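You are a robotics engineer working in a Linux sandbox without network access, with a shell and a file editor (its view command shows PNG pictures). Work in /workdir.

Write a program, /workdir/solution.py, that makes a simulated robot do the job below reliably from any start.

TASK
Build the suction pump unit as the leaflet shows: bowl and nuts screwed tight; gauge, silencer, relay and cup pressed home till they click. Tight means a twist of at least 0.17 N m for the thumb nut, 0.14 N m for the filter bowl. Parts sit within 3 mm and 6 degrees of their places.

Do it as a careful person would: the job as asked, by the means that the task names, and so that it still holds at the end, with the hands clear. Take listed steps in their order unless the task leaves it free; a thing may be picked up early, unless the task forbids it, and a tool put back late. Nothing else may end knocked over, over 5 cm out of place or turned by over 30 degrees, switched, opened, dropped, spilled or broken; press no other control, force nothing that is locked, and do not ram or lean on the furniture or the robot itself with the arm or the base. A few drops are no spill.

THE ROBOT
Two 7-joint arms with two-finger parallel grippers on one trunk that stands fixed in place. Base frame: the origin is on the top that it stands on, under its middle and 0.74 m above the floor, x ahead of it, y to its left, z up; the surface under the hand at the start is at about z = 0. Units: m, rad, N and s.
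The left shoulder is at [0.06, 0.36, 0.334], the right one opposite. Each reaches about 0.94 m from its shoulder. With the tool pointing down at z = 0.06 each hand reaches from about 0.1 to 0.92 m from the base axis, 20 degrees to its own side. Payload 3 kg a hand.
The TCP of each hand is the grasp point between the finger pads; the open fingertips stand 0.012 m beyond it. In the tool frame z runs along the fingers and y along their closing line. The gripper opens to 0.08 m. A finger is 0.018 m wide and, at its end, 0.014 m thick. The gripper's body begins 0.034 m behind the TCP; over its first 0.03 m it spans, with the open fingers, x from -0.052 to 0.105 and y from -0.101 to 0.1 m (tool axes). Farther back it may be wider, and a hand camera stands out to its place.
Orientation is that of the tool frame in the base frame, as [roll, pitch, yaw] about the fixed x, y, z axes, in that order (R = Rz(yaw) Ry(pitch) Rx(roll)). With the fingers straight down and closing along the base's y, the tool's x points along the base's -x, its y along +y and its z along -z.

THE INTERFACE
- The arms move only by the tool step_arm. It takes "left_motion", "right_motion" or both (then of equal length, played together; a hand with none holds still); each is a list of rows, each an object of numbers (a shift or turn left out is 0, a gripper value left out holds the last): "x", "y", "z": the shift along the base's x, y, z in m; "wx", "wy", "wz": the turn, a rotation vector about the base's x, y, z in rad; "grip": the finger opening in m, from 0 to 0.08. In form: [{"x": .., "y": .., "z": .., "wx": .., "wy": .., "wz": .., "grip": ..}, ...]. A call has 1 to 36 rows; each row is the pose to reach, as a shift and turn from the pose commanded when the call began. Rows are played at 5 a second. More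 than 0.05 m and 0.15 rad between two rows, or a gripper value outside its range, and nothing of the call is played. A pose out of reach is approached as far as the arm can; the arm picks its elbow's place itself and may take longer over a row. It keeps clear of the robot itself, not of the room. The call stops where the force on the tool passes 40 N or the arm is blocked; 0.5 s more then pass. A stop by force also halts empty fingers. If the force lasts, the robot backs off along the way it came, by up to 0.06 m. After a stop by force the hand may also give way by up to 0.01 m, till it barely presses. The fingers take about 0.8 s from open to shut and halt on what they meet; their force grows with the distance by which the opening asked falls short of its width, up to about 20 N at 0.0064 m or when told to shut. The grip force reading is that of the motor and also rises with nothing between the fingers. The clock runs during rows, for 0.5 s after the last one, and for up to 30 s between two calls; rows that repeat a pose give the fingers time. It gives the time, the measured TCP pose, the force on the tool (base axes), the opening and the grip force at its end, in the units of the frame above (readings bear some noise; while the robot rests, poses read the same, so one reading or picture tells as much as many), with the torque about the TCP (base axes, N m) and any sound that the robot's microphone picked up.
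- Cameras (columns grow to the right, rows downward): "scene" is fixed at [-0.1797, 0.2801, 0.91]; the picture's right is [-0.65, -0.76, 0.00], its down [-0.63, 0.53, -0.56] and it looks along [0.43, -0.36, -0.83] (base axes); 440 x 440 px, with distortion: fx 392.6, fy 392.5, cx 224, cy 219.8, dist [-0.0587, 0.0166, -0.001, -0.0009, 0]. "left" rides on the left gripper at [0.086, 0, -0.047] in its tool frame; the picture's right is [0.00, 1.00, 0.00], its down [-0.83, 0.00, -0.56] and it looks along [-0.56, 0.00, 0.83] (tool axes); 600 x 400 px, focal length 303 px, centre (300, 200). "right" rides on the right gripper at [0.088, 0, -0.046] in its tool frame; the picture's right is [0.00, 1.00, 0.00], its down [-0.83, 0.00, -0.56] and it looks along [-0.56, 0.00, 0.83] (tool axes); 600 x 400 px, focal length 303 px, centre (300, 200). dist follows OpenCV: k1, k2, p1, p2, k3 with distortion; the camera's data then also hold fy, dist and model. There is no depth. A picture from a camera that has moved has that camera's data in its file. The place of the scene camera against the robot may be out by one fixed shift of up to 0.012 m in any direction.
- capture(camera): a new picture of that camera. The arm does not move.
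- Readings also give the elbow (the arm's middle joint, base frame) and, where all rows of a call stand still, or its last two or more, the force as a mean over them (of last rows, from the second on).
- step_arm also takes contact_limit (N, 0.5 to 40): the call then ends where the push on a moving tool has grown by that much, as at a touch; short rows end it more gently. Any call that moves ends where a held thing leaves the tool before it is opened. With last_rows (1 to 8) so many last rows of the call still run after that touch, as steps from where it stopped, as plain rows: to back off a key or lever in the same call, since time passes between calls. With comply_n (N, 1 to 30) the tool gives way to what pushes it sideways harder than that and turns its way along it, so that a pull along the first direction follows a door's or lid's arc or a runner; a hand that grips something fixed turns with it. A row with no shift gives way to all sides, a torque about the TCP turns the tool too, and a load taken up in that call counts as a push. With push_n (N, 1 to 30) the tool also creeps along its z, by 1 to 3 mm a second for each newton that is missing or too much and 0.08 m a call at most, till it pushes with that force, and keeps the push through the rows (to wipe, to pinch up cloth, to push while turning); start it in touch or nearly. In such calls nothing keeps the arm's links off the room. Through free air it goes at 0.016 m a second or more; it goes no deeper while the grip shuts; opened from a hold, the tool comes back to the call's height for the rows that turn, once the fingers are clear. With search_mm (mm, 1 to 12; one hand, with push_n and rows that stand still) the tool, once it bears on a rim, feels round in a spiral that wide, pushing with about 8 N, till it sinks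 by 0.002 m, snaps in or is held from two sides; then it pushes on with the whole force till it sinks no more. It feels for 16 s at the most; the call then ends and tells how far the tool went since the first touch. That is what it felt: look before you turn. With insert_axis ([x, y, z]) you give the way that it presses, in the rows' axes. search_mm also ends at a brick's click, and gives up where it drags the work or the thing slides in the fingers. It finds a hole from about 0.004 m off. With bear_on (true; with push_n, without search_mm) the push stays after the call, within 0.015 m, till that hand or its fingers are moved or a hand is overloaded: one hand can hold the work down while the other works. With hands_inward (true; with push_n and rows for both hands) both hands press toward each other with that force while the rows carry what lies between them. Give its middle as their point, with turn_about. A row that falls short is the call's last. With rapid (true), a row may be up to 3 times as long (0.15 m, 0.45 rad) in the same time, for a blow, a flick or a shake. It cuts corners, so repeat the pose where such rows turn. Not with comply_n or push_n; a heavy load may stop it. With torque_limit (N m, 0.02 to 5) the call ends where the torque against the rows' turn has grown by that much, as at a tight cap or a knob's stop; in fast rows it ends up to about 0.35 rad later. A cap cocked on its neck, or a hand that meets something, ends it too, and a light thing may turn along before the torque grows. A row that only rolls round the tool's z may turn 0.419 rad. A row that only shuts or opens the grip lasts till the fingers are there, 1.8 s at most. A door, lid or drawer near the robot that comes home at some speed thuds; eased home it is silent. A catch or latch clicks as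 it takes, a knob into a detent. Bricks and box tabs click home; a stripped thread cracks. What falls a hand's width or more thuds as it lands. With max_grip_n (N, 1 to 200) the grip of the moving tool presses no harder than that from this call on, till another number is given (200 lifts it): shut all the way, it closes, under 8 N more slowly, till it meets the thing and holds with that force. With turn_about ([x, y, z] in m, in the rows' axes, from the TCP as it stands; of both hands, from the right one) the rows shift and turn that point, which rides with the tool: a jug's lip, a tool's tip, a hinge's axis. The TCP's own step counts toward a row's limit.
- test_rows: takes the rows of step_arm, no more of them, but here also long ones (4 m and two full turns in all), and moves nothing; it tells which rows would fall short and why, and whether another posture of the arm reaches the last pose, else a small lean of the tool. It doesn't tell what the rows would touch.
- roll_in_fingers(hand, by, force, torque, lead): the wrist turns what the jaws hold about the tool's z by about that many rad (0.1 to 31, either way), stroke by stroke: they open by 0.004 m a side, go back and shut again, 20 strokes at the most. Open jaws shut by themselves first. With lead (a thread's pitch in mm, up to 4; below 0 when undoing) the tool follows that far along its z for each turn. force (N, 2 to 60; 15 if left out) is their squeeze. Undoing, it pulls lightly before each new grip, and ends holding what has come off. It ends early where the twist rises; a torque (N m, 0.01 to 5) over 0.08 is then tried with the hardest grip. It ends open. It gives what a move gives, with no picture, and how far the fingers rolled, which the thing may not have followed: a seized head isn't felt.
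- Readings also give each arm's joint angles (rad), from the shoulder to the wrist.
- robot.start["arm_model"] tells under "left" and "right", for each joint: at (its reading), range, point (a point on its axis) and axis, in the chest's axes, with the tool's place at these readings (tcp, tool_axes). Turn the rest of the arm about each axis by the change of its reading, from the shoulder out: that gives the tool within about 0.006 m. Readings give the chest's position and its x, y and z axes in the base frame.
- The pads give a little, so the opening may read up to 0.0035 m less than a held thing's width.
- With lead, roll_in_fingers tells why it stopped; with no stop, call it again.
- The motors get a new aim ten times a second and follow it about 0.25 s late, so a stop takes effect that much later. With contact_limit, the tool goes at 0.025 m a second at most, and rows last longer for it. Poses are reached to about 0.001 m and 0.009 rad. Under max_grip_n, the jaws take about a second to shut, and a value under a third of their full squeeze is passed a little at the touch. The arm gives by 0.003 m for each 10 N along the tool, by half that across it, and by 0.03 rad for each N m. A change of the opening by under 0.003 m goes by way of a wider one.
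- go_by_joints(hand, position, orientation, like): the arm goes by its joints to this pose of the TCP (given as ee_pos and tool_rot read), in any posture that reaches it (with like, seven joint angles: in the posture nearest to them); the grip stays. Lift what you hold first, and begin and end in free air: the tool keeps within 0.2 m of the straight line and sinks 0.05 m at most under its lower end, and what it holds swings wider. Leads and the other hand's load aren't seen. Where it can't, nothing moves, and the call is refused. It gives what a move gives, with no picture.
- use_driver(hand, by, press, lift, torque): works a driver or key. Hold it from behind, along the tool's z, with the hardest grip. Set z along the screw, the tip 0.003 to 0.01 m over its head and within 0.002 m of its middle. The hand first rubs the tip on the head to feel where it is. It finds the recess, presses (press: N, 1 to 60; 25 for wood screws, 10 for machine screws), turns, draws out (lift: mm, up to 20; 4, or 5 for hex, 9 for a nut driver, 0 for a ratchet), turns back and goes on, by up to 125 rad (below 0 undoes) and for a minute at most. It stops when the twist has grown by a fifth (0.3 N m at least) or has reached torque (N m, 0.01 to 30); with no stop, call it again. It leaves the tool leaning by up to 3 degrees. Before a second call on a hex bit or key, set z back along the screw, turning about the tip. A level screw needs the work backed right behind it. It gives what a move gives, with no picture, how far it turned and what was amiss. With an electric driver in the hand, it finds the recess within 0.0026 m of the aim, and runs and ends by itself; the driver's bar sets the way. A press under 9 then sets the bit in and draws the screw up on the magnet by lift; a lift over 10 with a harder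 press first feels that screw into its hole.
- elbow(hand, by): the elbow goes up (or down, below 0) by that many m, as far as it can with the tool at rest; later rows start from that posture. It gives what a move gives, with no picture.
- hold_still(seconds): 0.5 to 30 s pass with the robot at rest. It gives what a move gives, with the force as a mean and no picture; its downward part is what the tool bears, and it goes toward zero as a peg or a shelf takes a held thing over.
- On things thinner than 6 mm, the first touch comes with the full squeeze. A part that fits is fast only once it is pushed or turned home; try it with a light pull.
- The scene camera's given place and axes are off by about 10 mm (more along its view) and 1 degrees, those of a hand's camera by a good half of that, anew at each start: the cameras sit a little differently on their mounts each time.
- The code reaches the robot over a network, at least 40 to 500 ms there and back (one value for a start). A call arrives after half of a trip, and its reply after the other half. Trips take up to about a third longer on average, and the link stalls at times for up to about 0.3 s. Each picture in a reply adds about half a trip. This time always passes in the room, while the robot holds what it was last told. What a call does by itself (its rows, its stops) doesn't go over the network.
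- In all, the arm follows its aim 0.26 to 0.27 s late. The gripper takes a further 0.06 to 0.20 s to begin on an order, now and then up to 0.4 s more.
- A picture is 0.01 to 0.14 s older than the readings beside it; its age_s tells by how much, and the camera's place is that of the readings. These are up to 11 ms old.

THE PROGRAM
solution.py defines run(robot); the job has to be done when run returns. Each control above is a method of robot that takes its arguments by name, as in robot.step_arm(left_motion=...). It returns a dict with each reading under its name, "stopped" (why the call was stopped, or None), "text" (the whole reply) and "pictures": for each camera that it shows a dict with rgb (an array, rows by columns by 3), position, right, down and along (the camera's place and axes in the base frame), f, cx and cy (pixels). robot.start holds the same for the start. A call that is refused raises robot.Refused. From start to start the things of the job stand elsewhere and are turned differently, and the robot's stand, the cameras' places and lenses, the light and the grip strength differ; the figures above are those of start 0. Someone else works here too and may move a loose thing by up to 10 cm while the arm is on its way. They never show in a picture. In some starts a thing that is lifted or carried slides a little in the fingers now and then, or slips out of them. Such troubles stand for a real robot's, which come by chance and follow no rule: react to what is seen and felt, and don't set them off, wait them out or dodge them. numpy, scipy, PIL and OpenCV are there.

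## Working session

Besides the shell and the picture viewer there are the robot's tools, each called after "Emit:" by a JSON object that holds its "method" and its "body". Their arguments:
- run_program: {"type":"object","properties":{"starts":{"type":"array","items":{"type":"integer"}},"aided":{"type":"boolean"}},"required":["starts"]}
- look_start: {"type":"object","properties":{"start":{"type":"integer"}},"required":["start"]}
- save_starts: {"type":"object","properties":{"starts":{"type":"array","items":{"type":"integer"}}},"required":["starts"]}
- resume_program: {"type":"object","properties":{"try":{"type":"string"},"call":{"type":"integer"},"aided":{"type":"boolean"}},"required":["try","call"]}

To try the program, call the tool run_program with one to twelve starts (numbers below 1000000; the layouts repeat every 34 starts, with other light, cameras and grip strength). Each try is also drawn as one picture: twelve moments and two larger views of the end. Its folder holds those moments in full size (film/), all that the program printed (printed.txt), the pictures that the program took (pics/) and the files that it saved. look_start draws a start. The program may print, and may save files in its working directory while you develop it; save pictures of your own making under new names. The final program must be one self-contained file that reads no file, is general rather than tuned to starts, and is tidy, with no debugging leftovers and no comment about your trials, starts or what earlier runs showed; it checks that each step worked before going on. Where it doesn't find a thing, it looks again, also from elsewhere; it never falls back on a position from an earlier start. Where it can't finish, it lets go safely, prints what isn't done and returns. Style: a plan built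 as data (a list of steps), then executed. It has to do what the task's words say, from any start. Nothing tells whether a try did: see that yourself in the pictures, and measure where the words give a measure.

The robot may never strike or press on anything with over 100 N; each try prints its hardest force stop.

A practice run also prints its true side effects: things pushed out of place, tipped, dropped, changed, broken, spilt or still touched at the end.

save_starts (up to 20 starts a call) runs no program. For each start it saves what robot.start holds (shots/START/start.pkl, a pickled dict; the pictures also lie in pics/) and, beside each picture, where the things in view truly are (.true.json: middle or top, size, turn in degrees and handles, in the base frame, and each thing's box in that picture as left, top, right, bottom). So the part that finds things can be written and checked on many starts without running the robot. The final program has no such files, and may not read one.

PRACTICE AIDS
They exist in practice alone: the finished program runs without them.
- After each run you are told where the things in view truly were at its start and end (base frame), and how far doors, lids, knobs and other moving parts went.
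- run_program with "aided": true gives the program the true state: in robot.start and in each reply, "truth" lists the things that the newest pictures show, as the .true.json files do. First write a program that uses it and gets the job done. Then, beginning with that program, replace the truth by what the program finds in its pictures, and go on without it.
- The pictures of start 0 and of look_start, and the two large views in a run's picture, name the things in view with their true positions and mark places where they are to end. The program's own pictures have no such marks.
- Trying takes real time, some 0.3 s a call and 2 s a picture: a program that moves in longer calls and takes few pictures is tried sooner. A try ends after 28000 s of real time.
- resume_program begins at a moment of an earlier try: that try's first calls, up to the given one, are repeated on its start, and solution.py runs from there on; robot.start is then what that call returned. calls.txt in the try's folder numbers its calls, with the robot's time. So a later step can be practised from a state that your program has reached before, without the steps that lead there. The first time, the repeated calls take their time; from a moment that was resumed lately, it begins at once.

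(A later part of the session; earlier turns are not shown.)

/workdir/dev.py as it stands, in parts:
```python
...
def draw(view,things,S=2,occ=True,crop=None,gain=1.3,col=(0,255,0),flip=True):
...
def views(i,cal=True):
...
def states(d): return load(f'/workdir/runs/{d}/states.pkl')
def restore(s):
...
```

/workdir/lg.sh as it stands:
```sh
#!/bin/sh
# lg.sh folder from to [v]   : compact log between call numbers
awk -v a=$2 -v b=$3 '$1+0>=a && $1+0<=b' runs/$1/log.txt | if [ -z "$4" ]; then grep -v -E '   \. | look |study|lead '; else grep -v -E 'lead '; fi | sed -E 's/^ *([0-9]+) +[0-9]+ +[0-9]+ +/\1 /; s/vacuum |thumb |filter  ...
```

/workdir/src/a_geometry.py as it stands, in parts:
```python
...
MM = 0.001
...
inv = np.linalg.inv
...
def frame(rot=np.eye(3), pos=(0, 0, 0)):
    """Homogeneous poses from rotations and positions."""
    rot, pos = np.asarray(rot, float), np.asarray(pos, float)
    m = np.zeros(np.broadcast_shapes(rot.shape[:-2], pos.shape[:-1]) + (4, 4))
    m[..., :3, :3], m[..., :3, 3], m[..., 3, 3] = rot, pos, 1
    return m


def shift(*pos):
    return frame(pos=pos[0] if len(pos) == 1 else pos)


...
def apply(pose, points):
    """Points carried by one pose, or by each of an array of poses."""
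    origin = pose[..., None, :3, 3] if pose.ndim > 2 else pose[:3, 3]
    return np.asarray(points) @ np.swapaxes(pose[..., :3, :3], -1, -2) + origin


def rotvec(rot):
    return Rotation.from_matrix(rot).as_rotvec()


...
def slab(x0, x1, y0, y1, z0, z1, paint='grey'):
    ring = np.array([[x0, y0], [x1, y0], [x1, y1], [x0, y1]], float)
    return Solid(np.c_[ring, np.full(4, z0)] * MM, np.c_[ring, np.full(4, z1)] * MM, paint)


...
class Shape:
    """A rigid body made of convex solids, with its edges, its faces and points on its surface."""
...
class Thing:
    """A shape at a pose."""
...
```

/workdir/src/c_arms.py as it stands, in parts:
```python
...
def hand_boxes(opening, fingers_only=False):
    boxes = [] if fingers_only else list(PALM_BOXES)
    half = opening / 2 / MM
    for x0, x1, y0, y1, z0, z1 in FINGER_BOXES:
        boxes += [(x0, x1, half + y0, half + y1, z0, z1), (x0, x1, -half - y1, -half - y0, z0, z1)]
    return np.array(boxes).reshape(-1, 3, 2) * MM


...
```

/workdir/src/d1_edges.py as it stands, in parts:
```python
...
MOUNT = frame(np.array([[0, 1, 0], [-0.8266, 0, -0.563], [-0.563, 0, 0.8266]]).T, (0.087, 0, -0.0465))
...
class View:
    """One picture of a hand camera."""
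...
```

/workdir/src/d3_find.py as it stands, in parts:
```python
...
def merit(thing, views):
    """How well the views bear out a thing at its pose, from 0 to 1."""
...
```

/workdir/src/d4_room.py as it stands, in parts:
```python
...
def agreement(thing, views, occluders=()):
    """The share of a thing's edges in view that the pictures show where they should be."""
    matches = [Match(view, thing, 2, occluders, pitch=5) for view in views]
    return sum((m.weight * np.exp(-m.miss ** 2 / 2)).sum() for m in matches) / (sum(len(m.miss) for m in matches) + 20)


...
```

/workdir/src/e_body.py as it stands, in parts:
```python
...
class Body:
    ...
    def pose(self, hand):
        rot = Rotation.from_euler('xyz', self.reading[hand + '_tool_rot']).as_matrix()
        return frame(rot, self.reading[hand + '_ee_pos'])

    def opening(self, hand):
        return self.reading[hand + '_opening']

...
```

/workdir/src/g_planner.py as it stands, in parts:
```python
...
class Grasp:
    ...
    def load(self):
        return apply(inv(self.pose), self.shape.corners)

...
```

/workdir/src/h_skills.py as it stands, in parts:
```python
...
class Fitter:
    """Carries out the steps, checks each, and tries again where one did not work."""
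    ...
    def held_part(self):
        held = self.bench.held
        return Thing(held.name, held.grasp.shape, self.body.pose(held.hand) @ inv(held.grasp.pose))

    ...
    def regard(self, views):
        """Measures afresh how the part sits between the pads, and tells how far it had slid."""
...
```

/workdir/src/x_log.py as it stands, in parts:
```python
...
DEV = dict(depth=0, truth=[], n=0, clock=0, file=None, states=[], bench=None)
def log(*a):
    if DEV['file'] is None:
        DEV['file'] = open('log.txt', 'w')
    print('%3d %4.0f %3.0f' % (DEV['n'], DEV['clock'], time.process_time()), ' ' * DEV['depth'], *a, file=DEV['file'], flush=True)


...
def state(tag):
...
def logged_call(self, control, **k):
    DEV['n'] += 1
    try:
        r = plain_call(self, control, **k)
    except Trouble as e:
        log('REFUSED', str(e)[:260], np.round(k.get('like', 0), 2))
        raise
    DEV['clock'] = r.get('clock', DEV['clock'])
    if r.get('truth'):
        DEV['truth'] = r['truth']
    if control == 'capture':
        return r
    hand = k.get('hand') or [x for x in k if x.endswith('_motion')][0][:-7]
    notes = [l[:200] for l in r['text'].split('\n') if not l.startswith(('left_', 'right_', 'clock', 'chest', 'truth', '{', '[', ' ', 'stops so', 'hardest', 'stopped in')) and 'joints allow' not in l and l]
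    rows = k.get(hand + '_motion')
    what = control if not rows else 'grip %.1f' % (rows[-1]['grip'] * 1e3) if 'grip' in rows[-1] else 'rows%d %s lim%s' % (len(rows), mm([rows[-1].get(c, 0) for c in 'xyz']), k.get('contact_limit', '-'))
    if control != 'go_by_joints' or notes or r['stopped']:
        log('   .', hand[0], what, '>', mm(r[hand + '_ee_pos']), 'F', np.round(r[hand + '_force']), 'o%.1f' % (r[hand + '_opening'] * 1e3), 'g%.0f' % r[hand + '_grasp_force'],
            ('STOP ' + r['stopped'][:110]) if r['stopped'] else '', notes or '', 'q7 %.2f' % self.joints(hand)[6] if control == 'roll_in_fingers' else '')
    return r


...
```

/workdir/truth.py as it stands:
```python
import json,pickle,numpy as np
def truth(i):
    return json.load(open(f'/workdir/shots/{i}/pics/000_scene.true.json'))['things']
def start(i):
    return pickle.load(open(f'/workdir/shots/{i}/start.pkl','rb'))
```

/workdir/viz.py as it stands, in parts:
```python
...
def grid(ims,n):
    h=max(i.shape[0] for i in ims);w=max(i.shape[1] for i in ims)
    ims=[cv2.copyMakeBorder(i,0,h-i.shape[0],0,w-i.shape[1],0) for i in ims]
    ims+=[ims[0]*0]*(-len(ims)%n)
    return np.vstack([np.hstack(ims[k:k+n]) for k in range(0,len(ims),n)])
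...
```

```bash
cd /workdir; ./lg.sh 017_start9 459 620 | head -90; ls runs/017_start9 runs/017_start9/pics | head -20
```

```text
459 regard (view#459) = 0.01581
459 in hand was <silencer [351 -214 127] t0 y-12 err[-0.0 -0.3 0.3]> now <silencer [357 -216 124] t26 y-12 err[5.6 -1.5 -3.1]>
459 refit_chassis view#459 (<silencer [357 -216 124] t26 y-12 err[5.6 -1.5 -3.1]>) = 0.001183
460 = False
460 best hold right g71/42.8/w16 = (pass>g135/18.3/w16 c0.4, pass>g0/43.0/w16 c0.6, right:g0/43.0/w16 t0 c1.5)
460 hand_over pass>g135/18.3/w16 c0.4
462 REFUSED go_by_joints was refused: it found no way there; nothing moved [ 0.15  0.32  0.3   2.26  1.14  1.51 -2.9 ]
462 !! travel right ([ 0.149  0.319  0.305 -2.265  1.135  1.63  -2.898]) array the right arm found no way
462 .. hand_over  the right arm found no way
462 recover the right arm found no way
462 best hold right g71/42.8/w16 = (pass>g135/18.3/w16 c0.4, pass>g0/43.0/w16 c0.6, right:g0/43.0/w16 t0 c1.5)
462 hand_over pass>g135/18.3/w16 c0.4
468 regard (view#467, view#468) = 0.01912
468 in hand was <silencer [369 21 221] t108 y-80 err[0.1 4.2 6.1]> now <silencer [369 14 215] t79 y81 err[0.2 -3.4 -0.1]>
472 close_on left <silencer [369 14 215] t79 y81 err[0.2 -3.4 -0.1]> g135/18.3/w16 = hold left g135/17.2/w16
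475 best hold left g135/17.2/w16 = (pass>g15/42.8/w16 c0.6, right:g15/42.8/w16 t15 c0.8)
475 hand_over pass>g15/42.8/w16 c0.6
481 regard (view#480, view#481) = 0.004034
481 in hand was <silencer [418 -3 293] t45 y127 err[-1.3 -2.3 1.6]> now <silencer [419 -0 290] t45 y127 err[0.3 0.5 -0.7]>
485 close_on right <silencer [419 -0 290] t45 y127 err[0.3 0.5 0.3]> g15/42.8/w16 = hold right g15/41.7/w16
489 best hold right g15/41.7/w16 = (right:g15/41.7/w16 t15 c0.8)
489 insert silencer right:g15/41.7/w16 t15 c0.8
491 regard (view#491) = 0.0005411
491 in hand was <silencer [351 -213 127] t0 y-163 err[-0.3 0.0 -0.3]> now <silencer [351 -213 127] t0 y-163 err[-0.0 0.1 0.0]>
491 refit_chassis view#491 (<silencer [351 -213 127] t0 y-163 err[-0.0 0.1 0.0]>) = 0.0006051
497 regard (view#497) = 0.0002102
497 in hand was <silencer [351 -214 62] t0 y-162 err[-0.2 0.2 -0.4]> now <silencer [351 -214 62] t0 y-162 err[-0.0 0.2 -0.4]>
497 refit_chassis view#497 (<silencer [351 -214 62] t0 y-162 err[-0.0 0.2 -0.4]>) = 0.0009581
507 measure silencer right
508 refit_chassis view#508 = 0.000666
508 SITS at 15.5 <silencer [350 -213 37] t0 y-162 err[0.4 0.7 0.5]> <chassis [306 -163 41] t0 y-87 err[1.1 0.8 -0.2]>
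508 = True
508 press silencer
508 carry_out gauge
508 find gauge
508 examine <gauge [178 -134 20] t0 y6 err[0.9 1.3 -0.5]>
512 = (<gauge [178 -134 20] t0 y-31 err[0.5 1.0 -0.5]>)
512 = <gauge [178 -134 20] t0 y-31 err[0.5 1.0 -0.5]>
512 best None = (left:g0/34.0/w42 t0 c0.1, left:g0/34.0/w42 t0 c0.5)
512 pick <gauge [178 -134 20] t0 y-31 err[0.5 1.0 -0.5]> left:g0/34.0/w42 t0 c0.1
520 close_on left <gauge [178 -135 21] t0 y-78 err[0.9 0.5 -0.4]> g0/34.0/w42 = hold left g0/34.8/w42
521 best hold left g0/34.8/w42 = (left:g0/34.8/w42 t0 c0.5)
521 insert gauge left:g0/34.8/w42 t0 c0.5
523 regard (view#523) = 0.007902
523 in hand was <gauge [262 -120 126] t0 y-43 err[0.2 -0.3 -0.5]> now <gauge [265 -124 123] t5 y-43 err[3.5 -3.6 -3.4]>
523 refit_chassis view#523 (<gauge [265 -124 123] t5 y-43 err[3.5 -3.6 -3.4]>) = 0.0003905
524 = False
524 best hold left g5/37.4/w42 = (left:g5/37.4/w42 t5 c0.5)
524 insert gauge left:g5/37.4/w42 t5 c0.5
526 regard (view#526) = 0.00055
526 in hand was <gauge [262 -121 126] t0 y-42 err[3.0 -2.7 -3.3]> now <gauge [262 -121 126] t0 y-42 err[3.0 -2.7 -2.8]>
526 refit_chassis view#526 (<gauge [262 -121 126] t0 y-42 err[3.0 -2.7 -2.8]>) = 0.0003681
535 regard (view#535) = 0.0005394
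535 in hand was <gauge [262 -120 62] t0 y-43 err[3.5 -3.5 -3.1]> now <gauge [262 -120 62] t1 y-43 err[3.3 -3.3 -3.1]>
535 refit_chassis view#535 (<gauge [262 -120 62] t1 y-43 err[3.3 -3.3 -3.1]>) = 0.0003776
543 regard (view#543) = 0.0002232
543 in hand was <gauge [262 -121 62] t0 y-42 err[2.7 -3.5 -3.3]> now <gauge [262 -120 62] t0 y-42 err[2.6 -3.4 -3.2]>
543 refit_chassis view#543 (<gauge [262 -120 62] t0 y-42 err[2.6 -3.4 -3.2]>) = 0.0003752
551 regard (view#551) = 0.0002855
551 in hand was <gauge [262 -120 62] t0 y-42 err[3.2 -3.2 -3.3]> now <gauge [262 -120 62] t1 y-42 err[3.2 -3.2 -3.2]>
551 refit_chassis view#551 (<gauge [262 -120 62] t1 y-42 err[3.2 -3.2 -3.2]>) = 0.00026
558 regard (view#558) = 0.0001706
558 in hand was <gauge [262 -120 61] t0 y-42 err[3.1 -3.5 -3.3]> now <gauge [262 -120 61] t0 y-42 err[3.1 -3.4 -3.3]>
558 refit_chassis view#558 (<gauge [262 -120 61] t0 y-42 err[3.1 -3.4 -3.3]>) = 0.0001746
565 regard (view#565) = 0.0002177
565 in hand was <gauge [262 -120 62] t0 y-42 err[3.2 -3.2 -2.9]> now <gauge [262 -120 62] t0 y-42 err[3.1 -3.2 -2.9]>
565 refit_chassis view#565 (<gauge [262 -120 62] t0 y-42 err[3.1 -3.2 -2.9]>) = 0.0002741
571 regard (view#571) = 0.0003483
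571 in hand was <gauge [263 -121 62] t0 y-42 err[2.4 -3.3 -2.8]> now <gauge [263 -121 62] t0 y-42 err[2.2 -3.1 -2.9]>
571 refit_chassis view#571 (<gauge [263 -121 62] t0 y-42 err[2.2 -3.1 -2.9]>) = 0.0002722
577 regard (view#577) = 0.0002432
577 in hand was <gauge [261 -119 62] t0 y-42 err[2.4 -2.2 -3.2]> now <gauge [261 -119 62] t0 y-42 err[2.5 -2.2 -3.0]>
577 refit_chassis view#577 (<gauge [261 -119 62] t0 y-42 err[2.5 -2.2 -3.0]>) = 0.0002664
583 regard (view#583) = 0.0001636
583 in hand was <gauge [261 -119 63] t0 y-42 err[2.8 -2.7 -2.3]> now <gauge [261 -119 63] t0 y-42 err[2.7 -2.6 -2.3]>
583 refit_chassis view#583 (<gauge [261 -119 63] t0 y-42 err[2.7 -2.6 -2.3]>) = 0.0001334
590 regard (view#590) = 0.0005751
590 in hand was <gauge [261 -122 61] t0 y-42 err[3.3 -2.2 -2.5]> now <gauge [261 -122 62] t1 y-42 err[3.4 -2.3 -2.2]>
590 refit_chassis view#590 (<gauge [261 -122 62] t1 y-42 err[3.4 -2.3 -2.2]>) = 0.0005532
600 measure gauge left
601 refit_chassis view#601 = 0.0008328
601 examine <gauge [262 -120 38] t1 y-42 err[0.7 0.9 0.2]>
607 = ()
607 !! measure  the gauge does not sit on its site
607 .. insert  the gauge does not sit on its site
607 recover the gauge does not sit on its site
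607 find gauge
615 examine <gauge [59 291 25] t89 y-61 err[-202.0 412.1 -13.1]>
620 REFUSED go_by_joints was refused: it found no way there; nothing moved [-1.31  1.52  1.55  2.91 -1.06  1.86 -1.37]
runs/017_start9:
calls.txt
film
film.png
log.txt
pics
printed.txt
solution.py
states.pkl

runs/017_start9/pics:
000_left.json
000_left.png
000_right.json
000_right.png
000_scene.json
000_scene.png
005_right.json
005_right.png
007_right.json
```

```bash
cd /workdir; cat t34.py; cat viz.py; cat src/d4_room.py; mkdir -p keep; for s in 2 9 13 15 20 23; do cp -r runs/017_start$s keep/ ; done; du -sh keep; df -h . | tail -1
```

```text
from dev import *
import re
def numbered(d,b):
    V=list(runviews(d,b).values());N=[int(x) for x in re.findall(r'= view#(\d+)',open(f'runs/{d}/log.txt').read())]
    return dict(zip(N,V))
if __name__=='__main__':
  for i in (6,4):
    d='016_start%d'%i;b=restore(states(d)[-1]);V=numbered(d,b)
    N=[int(x) for x in re.findall(r'0.23 0.58 .* = view#(\d+)',open(f'runs/{d}/log.txt').read())]
    for h,c in b.cameras.items(): print(h,c.correction[:3,3]*1e3,np.degrees(rotvec(c.correction[:3,:3])))
    for n in N:
        v=V[n];t=fit(b.chassis,[v],(3,2,1.5));print(n,v.camera.hand,'agree %.2f %.2f'%(agreement(b.chassis,[v]),agreement(t,[v])),(t.centre-b.chassis.centre)*1e3,np.degrees(rotvec(t.pose[:3,:3]@b.chassis.pose[:3,:3].T)),v.eye-b.chassis.centre)
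import numpy as np,cv2
def proj(p,X):
    X=np.atleast_2d(X)-p['position']
    z=X@p['along'];x=X@p['right']/z;y=X@p['down']/z
    if 'dist' in p:
        k1,k2,p1,p2,_=p['dist'];r=x*x+y*y;g=1+k1*r+k2*r*r
        x,y=x*g+2*p1*x*y+p2*(r+2*x*x),y*g+p1*(r+2*y*y)+2*p2*x*y
    return np.c_[x*p['f']+p['cx'],y*p.get('fy',p['f'])+p['cy']]
def ray(p,uv):
    uv=np.atleast_2d(np.array(uv,float))
    x=(uv[:,0]-p['cx'])/p['f'];y=(uv[:,1]-p['cy'])/p.get('fy',p['f'])
    if 'dist' in p:
        u=cv2.undistortPoints(np.c_[x,y][:,None],np.eye(3),np.array(p['dist'],float))[:,0];x,y=u.T
    d=x[:,None]*p['right']+y[:,None]*p['down']+p['along']
    return d/np.linalg.norm(d,axis=1)[:,None]
def onplane(p,uv,z=0):
    d=ray(p,uv);return p['position']+d*((z-p['position'][2])/d[:,2])[:,None]
def ortho(p,x0,x1,y0,y1,z=0,res=0.001):
    xs=np.arange(x1,x0,-res);ys=np.arange(y1,y0,-res)
    X,Y=np.meshgrid(xs,ys,indexing='ij')
    P=np.c_[X.ravel(),Y.ravel(),np.full(X.size,z)]
    uv=proj(p,P).astype(np.float32);uv[(P-p['position'])@p['along']<0.01]=-10
    uv=uv.reshape(*X.shape,2)
    return cv2.remap(p['rgb'][...,::-1].copy(),uv[...,0],uv[...,1],cv2.INTER_CUBIC)
def circ(c,r,n=40):
    t=np.linspace(0,2*np.pi,n);return np.array(c)+r*np.c_[np.cos(t),np.sin(t),0*t]
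def boxl(lo,hi):
    c=[np.array([x,y,z]) for x in (lo[0],hi[0]) for y in (lo[1],hi[1]) for z in (lo[2],hi[2])]
    return [np.array([c[i],c[j]]) for i in range(8) for j in range(i) if bin(i^j).count('1')==1]
def overlay(p,lines,S=3,col=(0,255,0)):
    im=cv2.resize(p['rgb'][...,::-1],None,fx=S,fy=S,interpolation=cv2.INTER_CUBIC)
    for l in lines:
        cv2.polylines(im,[np.round((proj(p,l)*S-.5)*16).astype(np.int32)],False,col,1,cv2.LINE_AA,4)
    return im
def grid(ims,n):
    h=max(i.shape[0] for i in ims);w=max(i.shape[1] for i in ims)
    ims=[cv2.copyMakeBorder(i,0,h-i.shape[0],0,w-i.shape[1],0) for i in ims]
    ims+=[ims[0]*0]*(-len(ims)%n)
    return np.vstack([np.hstack(ims[k:k+n]) for k in range(0,len(ims),n)])
import pickle,glob
def load(f): return pickle.load(open(f,'rb'))
def bgr(p,gain=1.0): return cv2.convertScaleAbs(p['rgb'][...,::-1],alpha=gain)
import json,os
def runpics(d,cams=('left','right')):
    out=[]
    for f in sorted(glob.glob(f'/workdir/runs/{d}/pics/*.png')):
        n=os.path.basename(f)[:-4];cam=n.split('_')[1]
        if cam not in cams: continue
        p={k:(np.array(v) if isinstance(v,list) else v) for k,v in json.load(open(f[:-4]+'.json')).items()}
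        p['rgb']=cv2.imread(f)[...,::-1].copy();p['cam']=cam;p['n']=int(n.split('_')[0]);out.append(p)
    return out
# ---------------------------------------------------------------- finding the large things

def locate(thing, views, low, high, step=0.04, allowed=None):
    """Where on the table a large thing stands, between two corners of (x, y, yaw), searched from coarse to fine."""
    steps = np.array([step, step, step / thing.shape.radius])
    cells = lattice(*[np.arange(a, b + s / 2, s) for a, b, s in zip(low, high, steps)])
    if allowed:
        cells = cells[allowed(np.c_[cells[:, :2], np.zeros(len(cells))])]
    while True:
        poses = frame(turn(2, cells[:, 2]), np.c_[cells[:, :2], np.zeros(len(cells))])
        evidence = np.zeros(len(cells))
        for view in views:
            uv = view.project(apply(poses, [thing.shape.middle])[:, 0])
            near = np.flatnonzero((np.abs(uv - view.centre) < view.centre + 80).all(1))
            for part in np.array_split(near, len(near) // 1000 + 1) if len(near) else ():
                paint, edges, clear = scan(view, thing.shape, poses[part], thinning=3 if steps[0] > 0.008 else 1)
                evidence[part] += (paint + clear / 2 + min(1.5, 0.008 / steps[0]) * (edges - 0.2) - 0.6)[:, 0]
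        if steps[0] < 0.003:
            return thing.at(poses[evidence.argmax()])
        best, steps = cells[np.argsort(-evidence)[:int(8 + 1500 * steps[0])]], steps / 2
        cells = np.unique((best[:, None] + lattice(*[(-1, 0, 1)] * 3) * steps).reshape(-1, 3).round(6), axis=0)


def agreement(thing, views, occluders=()):
    """The share of a thing's edges in view that the pictures show where they should be."""
    matches = [Match(view, thing, 2, occluders, pitch=5) for view in views]
    return sum((m.weight * np.exp(-m.miss ** 2 / 2)).sum() for m in matches) / (sum(len(m.miss) for m in matches) + 20)


def either_way(thing, views, occluders=()):
    """A large thing fitted to the pictures as it stands and turned by half a turn, whichever agrees better."""
    options = [fit(thing.at(thing.pose @ spin(angle)), views, (6, 4, 3, 2), FLAT, occluders) for angle in (0, np.pi)]
    return max(options, key=lambda option: agreement(option, views, occluders))


def relocate(thing, views, reach, swivel):
    """A large thing sought near its pose, so far to either side and so far turned."""
    place = np.r_[thing.pose[:2, 3], np.arctan2(thing.pose[1, 0], thing.pose[0, 0])]
    margin = np.array([reach, reach, swivel])
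    return locate(thing, views, place - margin, place + margin, reach / 3)


def calibrate(guesses, views, overviews):
    """The chassis's pose, found together with the corrections of the cameras from pictures all round it."""
    def alone(guess, view):
        thing = fit(relocate(guess, [view], 0.036, 0.12), [view], (8, 6, 5, 4, 3, 2, 2))
        return agreement(thing, [view]), thing

    chassis = max(guesses, key=lambda guess: sum(alone(guess, view)[0] for view in views[:2]))
    cameras = list({view.camera: None for view in views})
    matches = [Match(view, thing, 2) for view in views for score, thing in [alone(chassis, view)] if score > 0.4]
    for reach in (50, 50, 20, 10, 5, 2):
        for match in matches:
            match.reach = reach
        chassis = solve(chassis, matches, FLAT, cameras)
    chassis = fit(chassis, views, (5, 4, 4, 3, 3, 2), FLAT, cameras=cameras)
    return fit(chassis, views + overviews, (4, 3, 3, 2, 2, 1.5, 1.5), FLAT, cameras=cameras)


def wall_foot(views):
    """The y of the line where the side wall meets the table, or None if the pictures show no such line."""
    xs, ys = np.arange(0.0, 0.5, 0.006), np.arange(-1.3, -0.46, 0.001)
    points = lattice(xs, ys, [0])
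    strength, count = np.zeros(len(ys)), np.full(len(ys), 1e-6)
    for view in views:
        light = np.log(sample(view.fine, view.project(points)).sum(1) + 5000.0).reshape(len(xs), -1)
        fall = cv2.GaussianBlur(-np.gradient(light, axis=1), (0, 0), 1.5)
        seen = view.shows(points, (FEET,)).reshape(len(xs), -1)
        rows = seen.sum(0) > 0.6 * len(xs)
        strength[rows] += np.nanpercentile(np.where(seen, -fall, np.nan)[:, rows], 25, axis=0)
        count[rows] += 1
    strength /= count
    return ys[strength.argmax()] if strength.max() > 0.005 else None


250M	keep
/dev/vda        252G  3.0G   79G   4% /
```

```bash
cd /workdir; ls runs/017_start9/pics | grep png | tr '\n' ' ' | cut -c1-1500; echo; grep -o 'view#[0-9]*' runs/017_start9/log.txt | uniq | tr '\n' ' ' | cut -c1-1500; head -12 runs/017_start9/calls.txt | cut -c1-200
```

```text
000_left.png 000_right.png 000_scene.png 005_right.png 007_right.png 011_left.png 014_right.png 018_left.png 022_right.png 027_left.png 032_right.png 034_right.png 037_right.png 040_right.png 045_right.png 051_right.png 057_left.png 059_left.png 063_left.png 067_left.png 074_right.png 077_right.png 081_right.png 089_right.png 096_right.png 097_left.png 1002_left.png 1005_right.png 1007_right.png 1011_left.png 1015_right.png 1017_right.png 1019_right.png 1021_right.png 1024_left.png 1027_right.png 1034_left.png 1036_left.png 1039_right.png 1041_right.png 1045_left.png 1049_right.png 1051_right.png 1054_right.png 1057_right.png 1059_right.png 1062_right.png 1064_right.png 1066_right.png 1068_right.png 1070_right.png 1074_left.png 1078_right.png 1081_left.png 1085_right.png 1087_right.png 1090_left.png 1093_right.png 1095_right.png 1097_right.png 1099_right.png 1103_left.png 1107_right.png 1109_right.png 1113_left.png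 1118_right.png 1120_right.png 1124_left.png 1128_right.png 1131_left.png 1135_right.png 113_left.png 1140_left.png 1144_right.png 1147_right.png 1149_right.png 114_right.png 1151_right.png 1155_left.png 1157_left.png 1160_right.png 1162_right.png 1164_right.png 1166_right.png 1168_right.png 1170_right.png 1172_right.png 1175_right.png 1178_right.png 1183_right.png 1188_left.png 1192_right.png 1196_left.png 1200_right.png 1202_right.png 1204_right.png 1206_right.png 1208_right.png 1210_right.png 1214_left.png 1226_left.png 1230_right.png 1233_left.png 1236_right.png

view#4 view#6 view#9 view#12 view#15 view#18 view#22 view#26 view#28 view#12 view#15 view#18 view#22 view#30 view#33 view#36 view#41 view#45 view#47 view#50 view#53 view#4 view#12 view#15 view#18 view#58 view#61 view#70 view#76 view#77 view#90 view#91 view#104 view#111 view#115 view#117 view#129 view#134 view#144 view#148 view#150 view#162 view#168 view#173 view#182 view#185 view#187 view#199 view#205 view#216 view#220 view#222 view#234 view#244 view#258 view#266 view#270 view#273 view#284 view#293 view#299 view#301 view#304 view#315 view#323 view#331 view#338 view#346 view#352 view#354 view#356 view#367 view#375 view#379 view#385 view#393 view#399 view#408 view#412 view#414 view#427 view#435 view#442 view#447 view#449 view#459 view#467 view#468 view#480 view#481 view#491 view#497 view#508 view#510 view#512 view#523 view#526 view#535 view#543 view#551 view#558 view#565 view#571 view#577 view#583 view#590 view#601 view#605 view#607 view#609 view#611 view#615 view#619 view#630 view#632 view#635 view#637 view#640 view#644 view#649 view#654 view#656 view#660 view#662 view#664 view#667 view#669 view#671 view#673 view#675 view#678 view#682 view#684 view#686 view#688 view#690 view#693 view#696 view#698 view#702 view#707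 view#713 view#721 view#723 view#727 view#729 view#732 view#738 view#750 view#755 view#758 view#772 view#774 view#776 view#779 view#783 view#787 view#789 view#794 view#797 view#799 view#801 view#804 view#807 view#809 view#811 view#813 view#816 view#819 view#821 view#8
1 1.8 s go_by_joints
2 3.7 s go_by_joints
3 7.1 s go_by_joints
4 7.2 s capture
5 9.0 s go_by_joints
6 9.0 s capture
7 11.2 s go_by_joints
8 13.2 s go_by_joints
9 13.3 s capture
10 15.6 s go_by_joints
11 17.3 s go_by_joints
12 17.4 s capture
```

```bash
cd /workdir; cat >> dev.py <<'EOF'
import re
def callviews(d,b,want,openings={}):
    """views by call number"""
    N=[int(l.split()[0]) for l in open(f'/workdir/runs/{d}/calls.txt') if l.split()[-1]=='capture']
    F=sorted([f for f in glob.glob(f'/workdir/runs/{d}/pics/*.png') if not os.path.basename(f).startswith('000')],key=lambda f:int(os.path.basename(f).split('_')[0]))
    assert len(N)==len(F),(len(N),len(F))
    V={}
    for n,f in zip(N,F):
        if n in want:
            p={k:(np.array(v) if isinstance(v,list) else v) for k,v in json.load(open(f[:-4]+'.json')).items()}
            p['rgb']=cv2.imread(f)[...,::-1].copy();V[n]=View(p,b.cameras[os.path.basename(f)[:-4].split('_')[1]],openings.get(n,.08));V[n].number=n
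    return V
def stateat(S,n,tag=''): return [s for s in S if s['n']<=n and s['tag'].startswith(tag)][-1]
EOF
cat > t36.py <<'EOF'
from dev import *
d='017_start9';S=states(d)
ims=[]
for n in (77,459,523):
    s=stateat(S,n,'regard');b=restore(s);h=b.held.hand
    v=callviews(d,b,[n],{n:b.body.opening(h)})[n]
    bel=Thing(b.held.name,b.held.grasp.shape,b.body.pose(h)@inv(b.held.grasp.pose))
    f=Fitter.__new__(Fitter);f.body,f.bench=b.body,b
    f.regard([v]);now=f.held_part()
    print(n,s['n'],agreement(bel,[v],[v.fingers]),agreement(now,[v],[v.fingers]),merit(bel,[v]),merit(now,[v]))
    ims+=[draw(v,t,S=3,crop=(bel.centre,230)) for t in ([],[bel],[now])]
cv2.imwrite('pics/a.png',grid(ims,3))
EOF
python3 t36.py
```

```text
77 77 0.3099930372468766 0.7114723051888154 0.31792338965645794 0.7936446448358978
459 459 0.2024595960528102 0.26876640292774306 0.2031383782741276 0.28820419858545365Traceback (most recent call last):
  File "/workdir/t36.py", line 6, in <module>
    v=callviews(d,b,[n],{n:b.body.opening(h)})[n]
      ~~~~~~~~~~~~~~~~~~~~~~~~~~~~~~~~~~~~~~~~^^^
KeyError: 523
```

```bash
cd /workdir; sed -n 455,466p runs/017_start9/calls.txt; sed -n 519,526p runs/017_start9/calls.txt; grep -c REFUSED runs/017_start9/log.txt
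```

```text
455 1620.5 s step_arm
456 1621.7 s step_arm
457 1626.5 s step_arm
458 1630.3 s go_by_joints
459 1630.4 s capture
460 1631.4 s step_arm
461 1635.3 s step_arm
462 1637.6 s step_arm
463 1641.9 s go_by_joints
464 1644.2 s go_by_joints
465 1647.2 s step_arm
466 1647.3 s capture
519 1742.3 s step_arm
520 1747.1 s step_arm
521 1748.7 s go_by_joints
522 1748.7 s capture
523 1749.7 s step_arm
524 1751.0 s go_by_joints
525 1751.1 s capture
526 1754.6 s step_arm
24
```

```bash
cd /workdir; python3 - <<'EOF'
s=open('dev.py').read()
s=s.replace("    assert len(N)==len(F)","    if d<'018':\n        for r in [int(l.split()[0]) for l in open(f'/workdir/runs/{d}/log.txt') if 'REFUSED' in l]: N=[n+(n>=r) for n in N]\n    assert len(N)==len(F)")
open('dev.py','w').write(s)
s=open('src/x_log.py').read()
s=s.replace("        log('REFUSED'","        DEV['n'] -= 1\n        log('REFUSED'")
open('src/x_log.py','w').write(s)
EOF
python3 t36.py
```

```text
77 77 0.3099930372468766 0.7114723051888154 0.31792338965645794 0.7936446448358978
459 459 0.2024595960528102 0.26876640292774306 0.2031383782741276 0.28820419858545365
523 523 0.23862860283967066 0.5479791228981191 0.09796193026575759 0.2885254456113656
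```

View /workdir/pics/a.png

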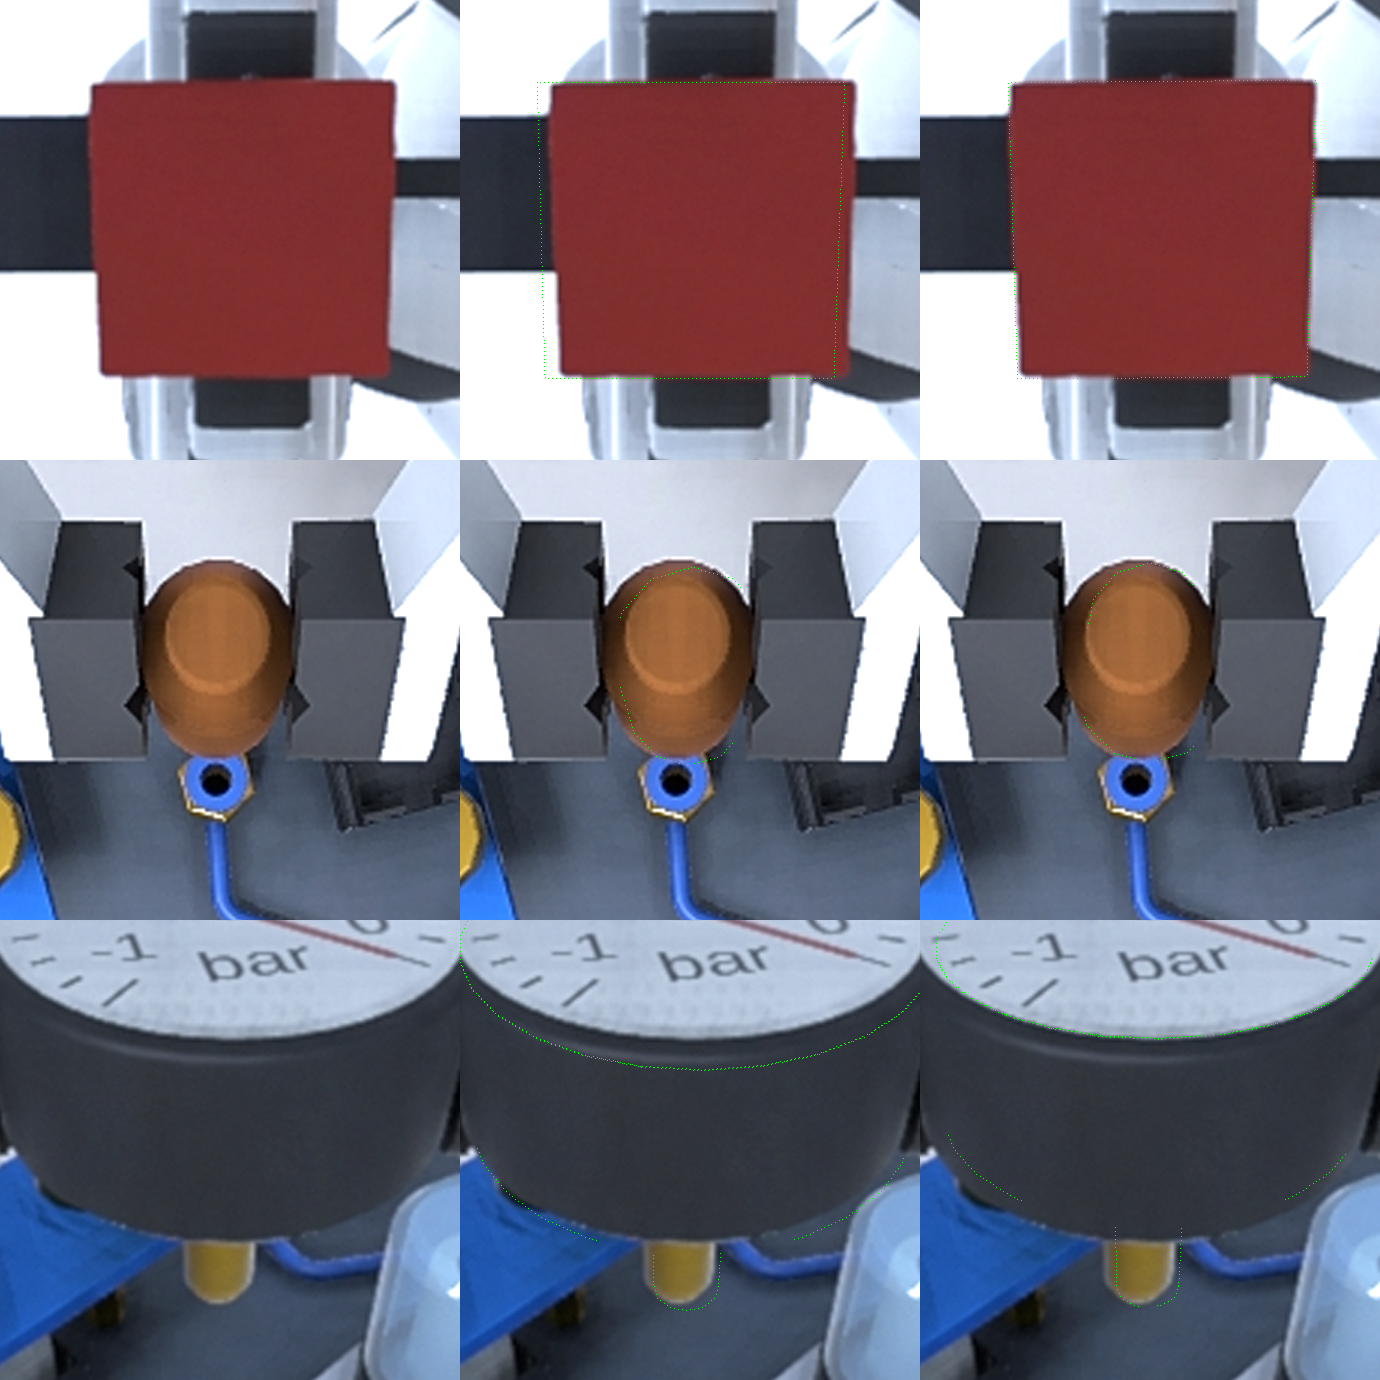

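```bash
cd /workdir; cat > t37.py <<'EOF'
from dev import *
d='017_start9';S=states(d);b=restore(S[-1])
V=callviews(d,b,[354,356,510])
ims=[]
for n in (356,510):
    v=V[n];f=Thing('f',Shape(*[slab(*box.ravel()) for box in hand_boxes(.0799,True)/MM],spacing=1),v.given@inv(MOUNT))
    v.fingers=Thing('x',v.fingers.shape,shift(0,0,9))
    print(v.camera.hand,(v.given@inv(MOUNT))[:3,3],v.camera.correction[:3,3]*1e3,np.degrees(rotvec(v.camera.correction[:3,:3])))
    for y in (.045,-.045): ims+=[draw(v,[f],S=4,crop=(apply(f.pose,np.array([0,y,-.005])),300),gain=1.6)]
cv2.imwrite('pics/a.png',grid(ims,2))
EOF
python3 t37.py; cat start0/pics/000_left.json start0/pics/000_right.json | tr -d ' \n'
```

```text
right [ 0.479 -0.074  0.096] [ 0.606  2.662 -3.554] [ 0.316  0.325 -0.296]
right [ 0.201 -0.086  0.131] [ 0.606  2.662 -3.554] [ 0.316  0.325 -0.296]
{"position":[0.4079,0.16,0.4002],"right":[-0.0018,1.0,-0.0018],"down":[0.8266,0.0024,0.5629],"along":[0.5629,-0.0005,-0.8266],"f":302.7,"cx":300.0,"cy":200.0,"age_s":0.052}{"position":[0.4379,-0.2659,0.3534],"right":[-0.0021,1.0,-0.0015],"down":[0.8266,0.0026,0.5627],"along":[0.5627,-0.0001,-0.8266],"f":302.7,"cx":300.0,"cy":200.0,"age_s":0.055}
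```

View /workdir/pics/a.png

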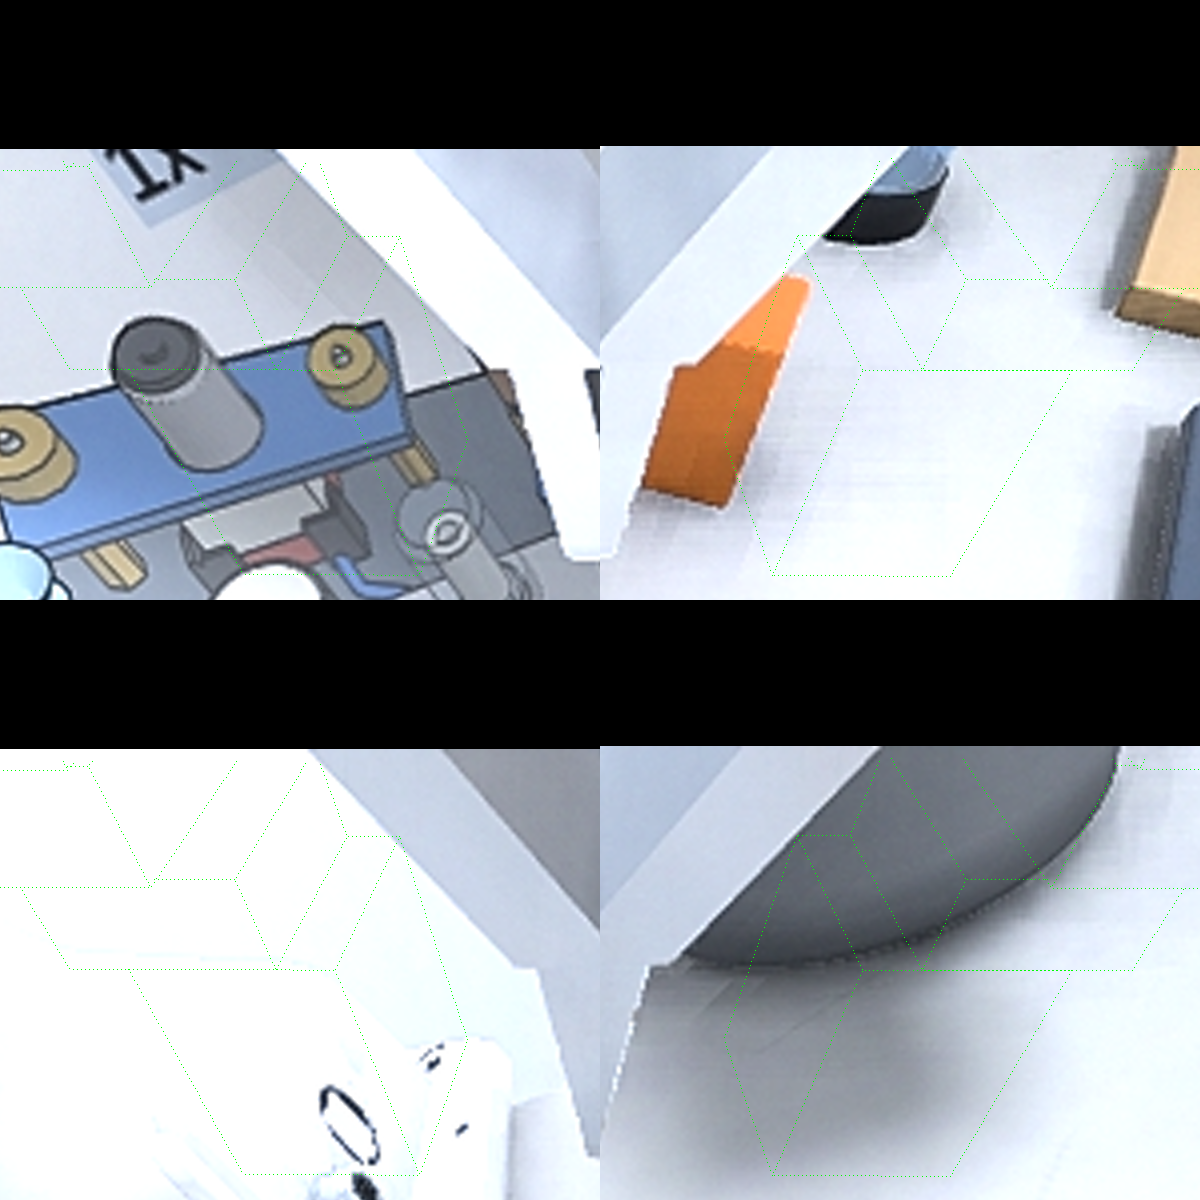

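```bash
cd /workdir; cat > t37.py <<'EOF'
from dev import *
ims=[]
for i in (0,5):
    V,C,T=views(i)
    if i==0: print(V[0].state.keys(),[ (v.k,v.tag,v.camera.hand) for v in V])
    v=V[4];h=v.camera.hand;tool=frame(Rotation.from_euler('xyz',v.state[h+'_tool_rot']).as_matrix(),v.state[h+'_ee_pos'])
    print(i,h,v.state[h+'_opening'],(inv(tool)@v.given@inv(MOUNT))[:3,3]*1e3,np.degrees(rotvec((inv(tool)@v.given@inv(MOUNT))[:3,:3])))
    f=Thing('f',Shape(*[slab(*box.ravel()) for box in hand_boxes(v.state[h+'_opening'],True)/MM],spacing=1),tool)
    v.fingers=Thing('x',v.fingers.shape,shift(0,0,9))
    for y in (.045,-.045): ims+=[draw(v,[f],S=5,crop=(apply(f.pose,np.array([0,y,.002])),300),gain=1.2)]
cv2.imwrite('pics/a.png',grid(ims,2))
EOF
python3 t37.py
```

```text
dict_keys(['stopped', 'text', 'clock', 'left_ee_pos', 'left_tool_rot', 'left_force', 'left_wrist_torque', 'left_opening', 'left_grasp_force', 'left_joint angles', 'left_elbow', 'right_ee_pos', 'right_tool_rot', 'right_force', 'right_wrist_torque', 'right_opening', 'right_grasp_force', 'right_joint angles', 'right_elbow', 'chest position', 'chest axes', 'arm_model']) [(0, 'start', 'right'), (1, 'start', 'left'), (2, 'wall', 'right'), (3, 'leaflet', 'right'), (4, 'chassis', 'right'), (5, 'chassis', 'right'), (6, 'chassis', 'right'), (7, 'chassis', 'right'), (8, 'survey', 'right'), (9, 'survey', 'right'), (10, 'survey', 'right'), (11, 'survey', 'right'), (12, 'close filter element', 'right'), (13, 'close filter element', 'right'), (14, 'close valve coil', 'right'), (15, 'close valve coil', 'right'), (16, 'close filter bowl', 'right'), (17, 'close filter bowl', 'right'), (18, 'close vacuum gauge', 'right'), (19, 'close vacuum gauge', 'right'), (20, 'close bronze silencer', 'right'), (21, 'close bronze silencer',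 'right'), (22, 'close relay', 'right'), (23, 'close relay', 'right'), (24, 'close suction cup', 'right'), (25, 'close suction cup', 'right'), (26, 'survey', 'left'), (27, 'survey', 'left'), (28, 'panel', 'left'), (29, 'chassis', 'left'), (30, 'chassis', 'left'), (31, 'chassis', 'left'), (32, 'chassis', 'left'), (33, 'close rubber pad', 'left'), (34, 'close rubber pad', 'left'), (35, 'close vacuum pump', 'left'), (36, 'close vacuum pump', 'left'), (37, 'close clamp plate', 'left'), (38, 'close clamp plate', 'left'), (39, 'close thumb nut', 'left'), (40, 'close thumb nut', 'left'), (41, 'close thumb nut', 'left'), (42, 'close thumb nut', 'left'), (43, 'close thumb nut', 'left'), (44, 'close thumb nut', 'left')]
0 right 0.0801 [-0.448  0.224  0.102] [-0.055 -0.007 -0.002]
5 right 0.08 [-1.504 -0.612 -0.333] [-0.016  0.109 -0.125]
```

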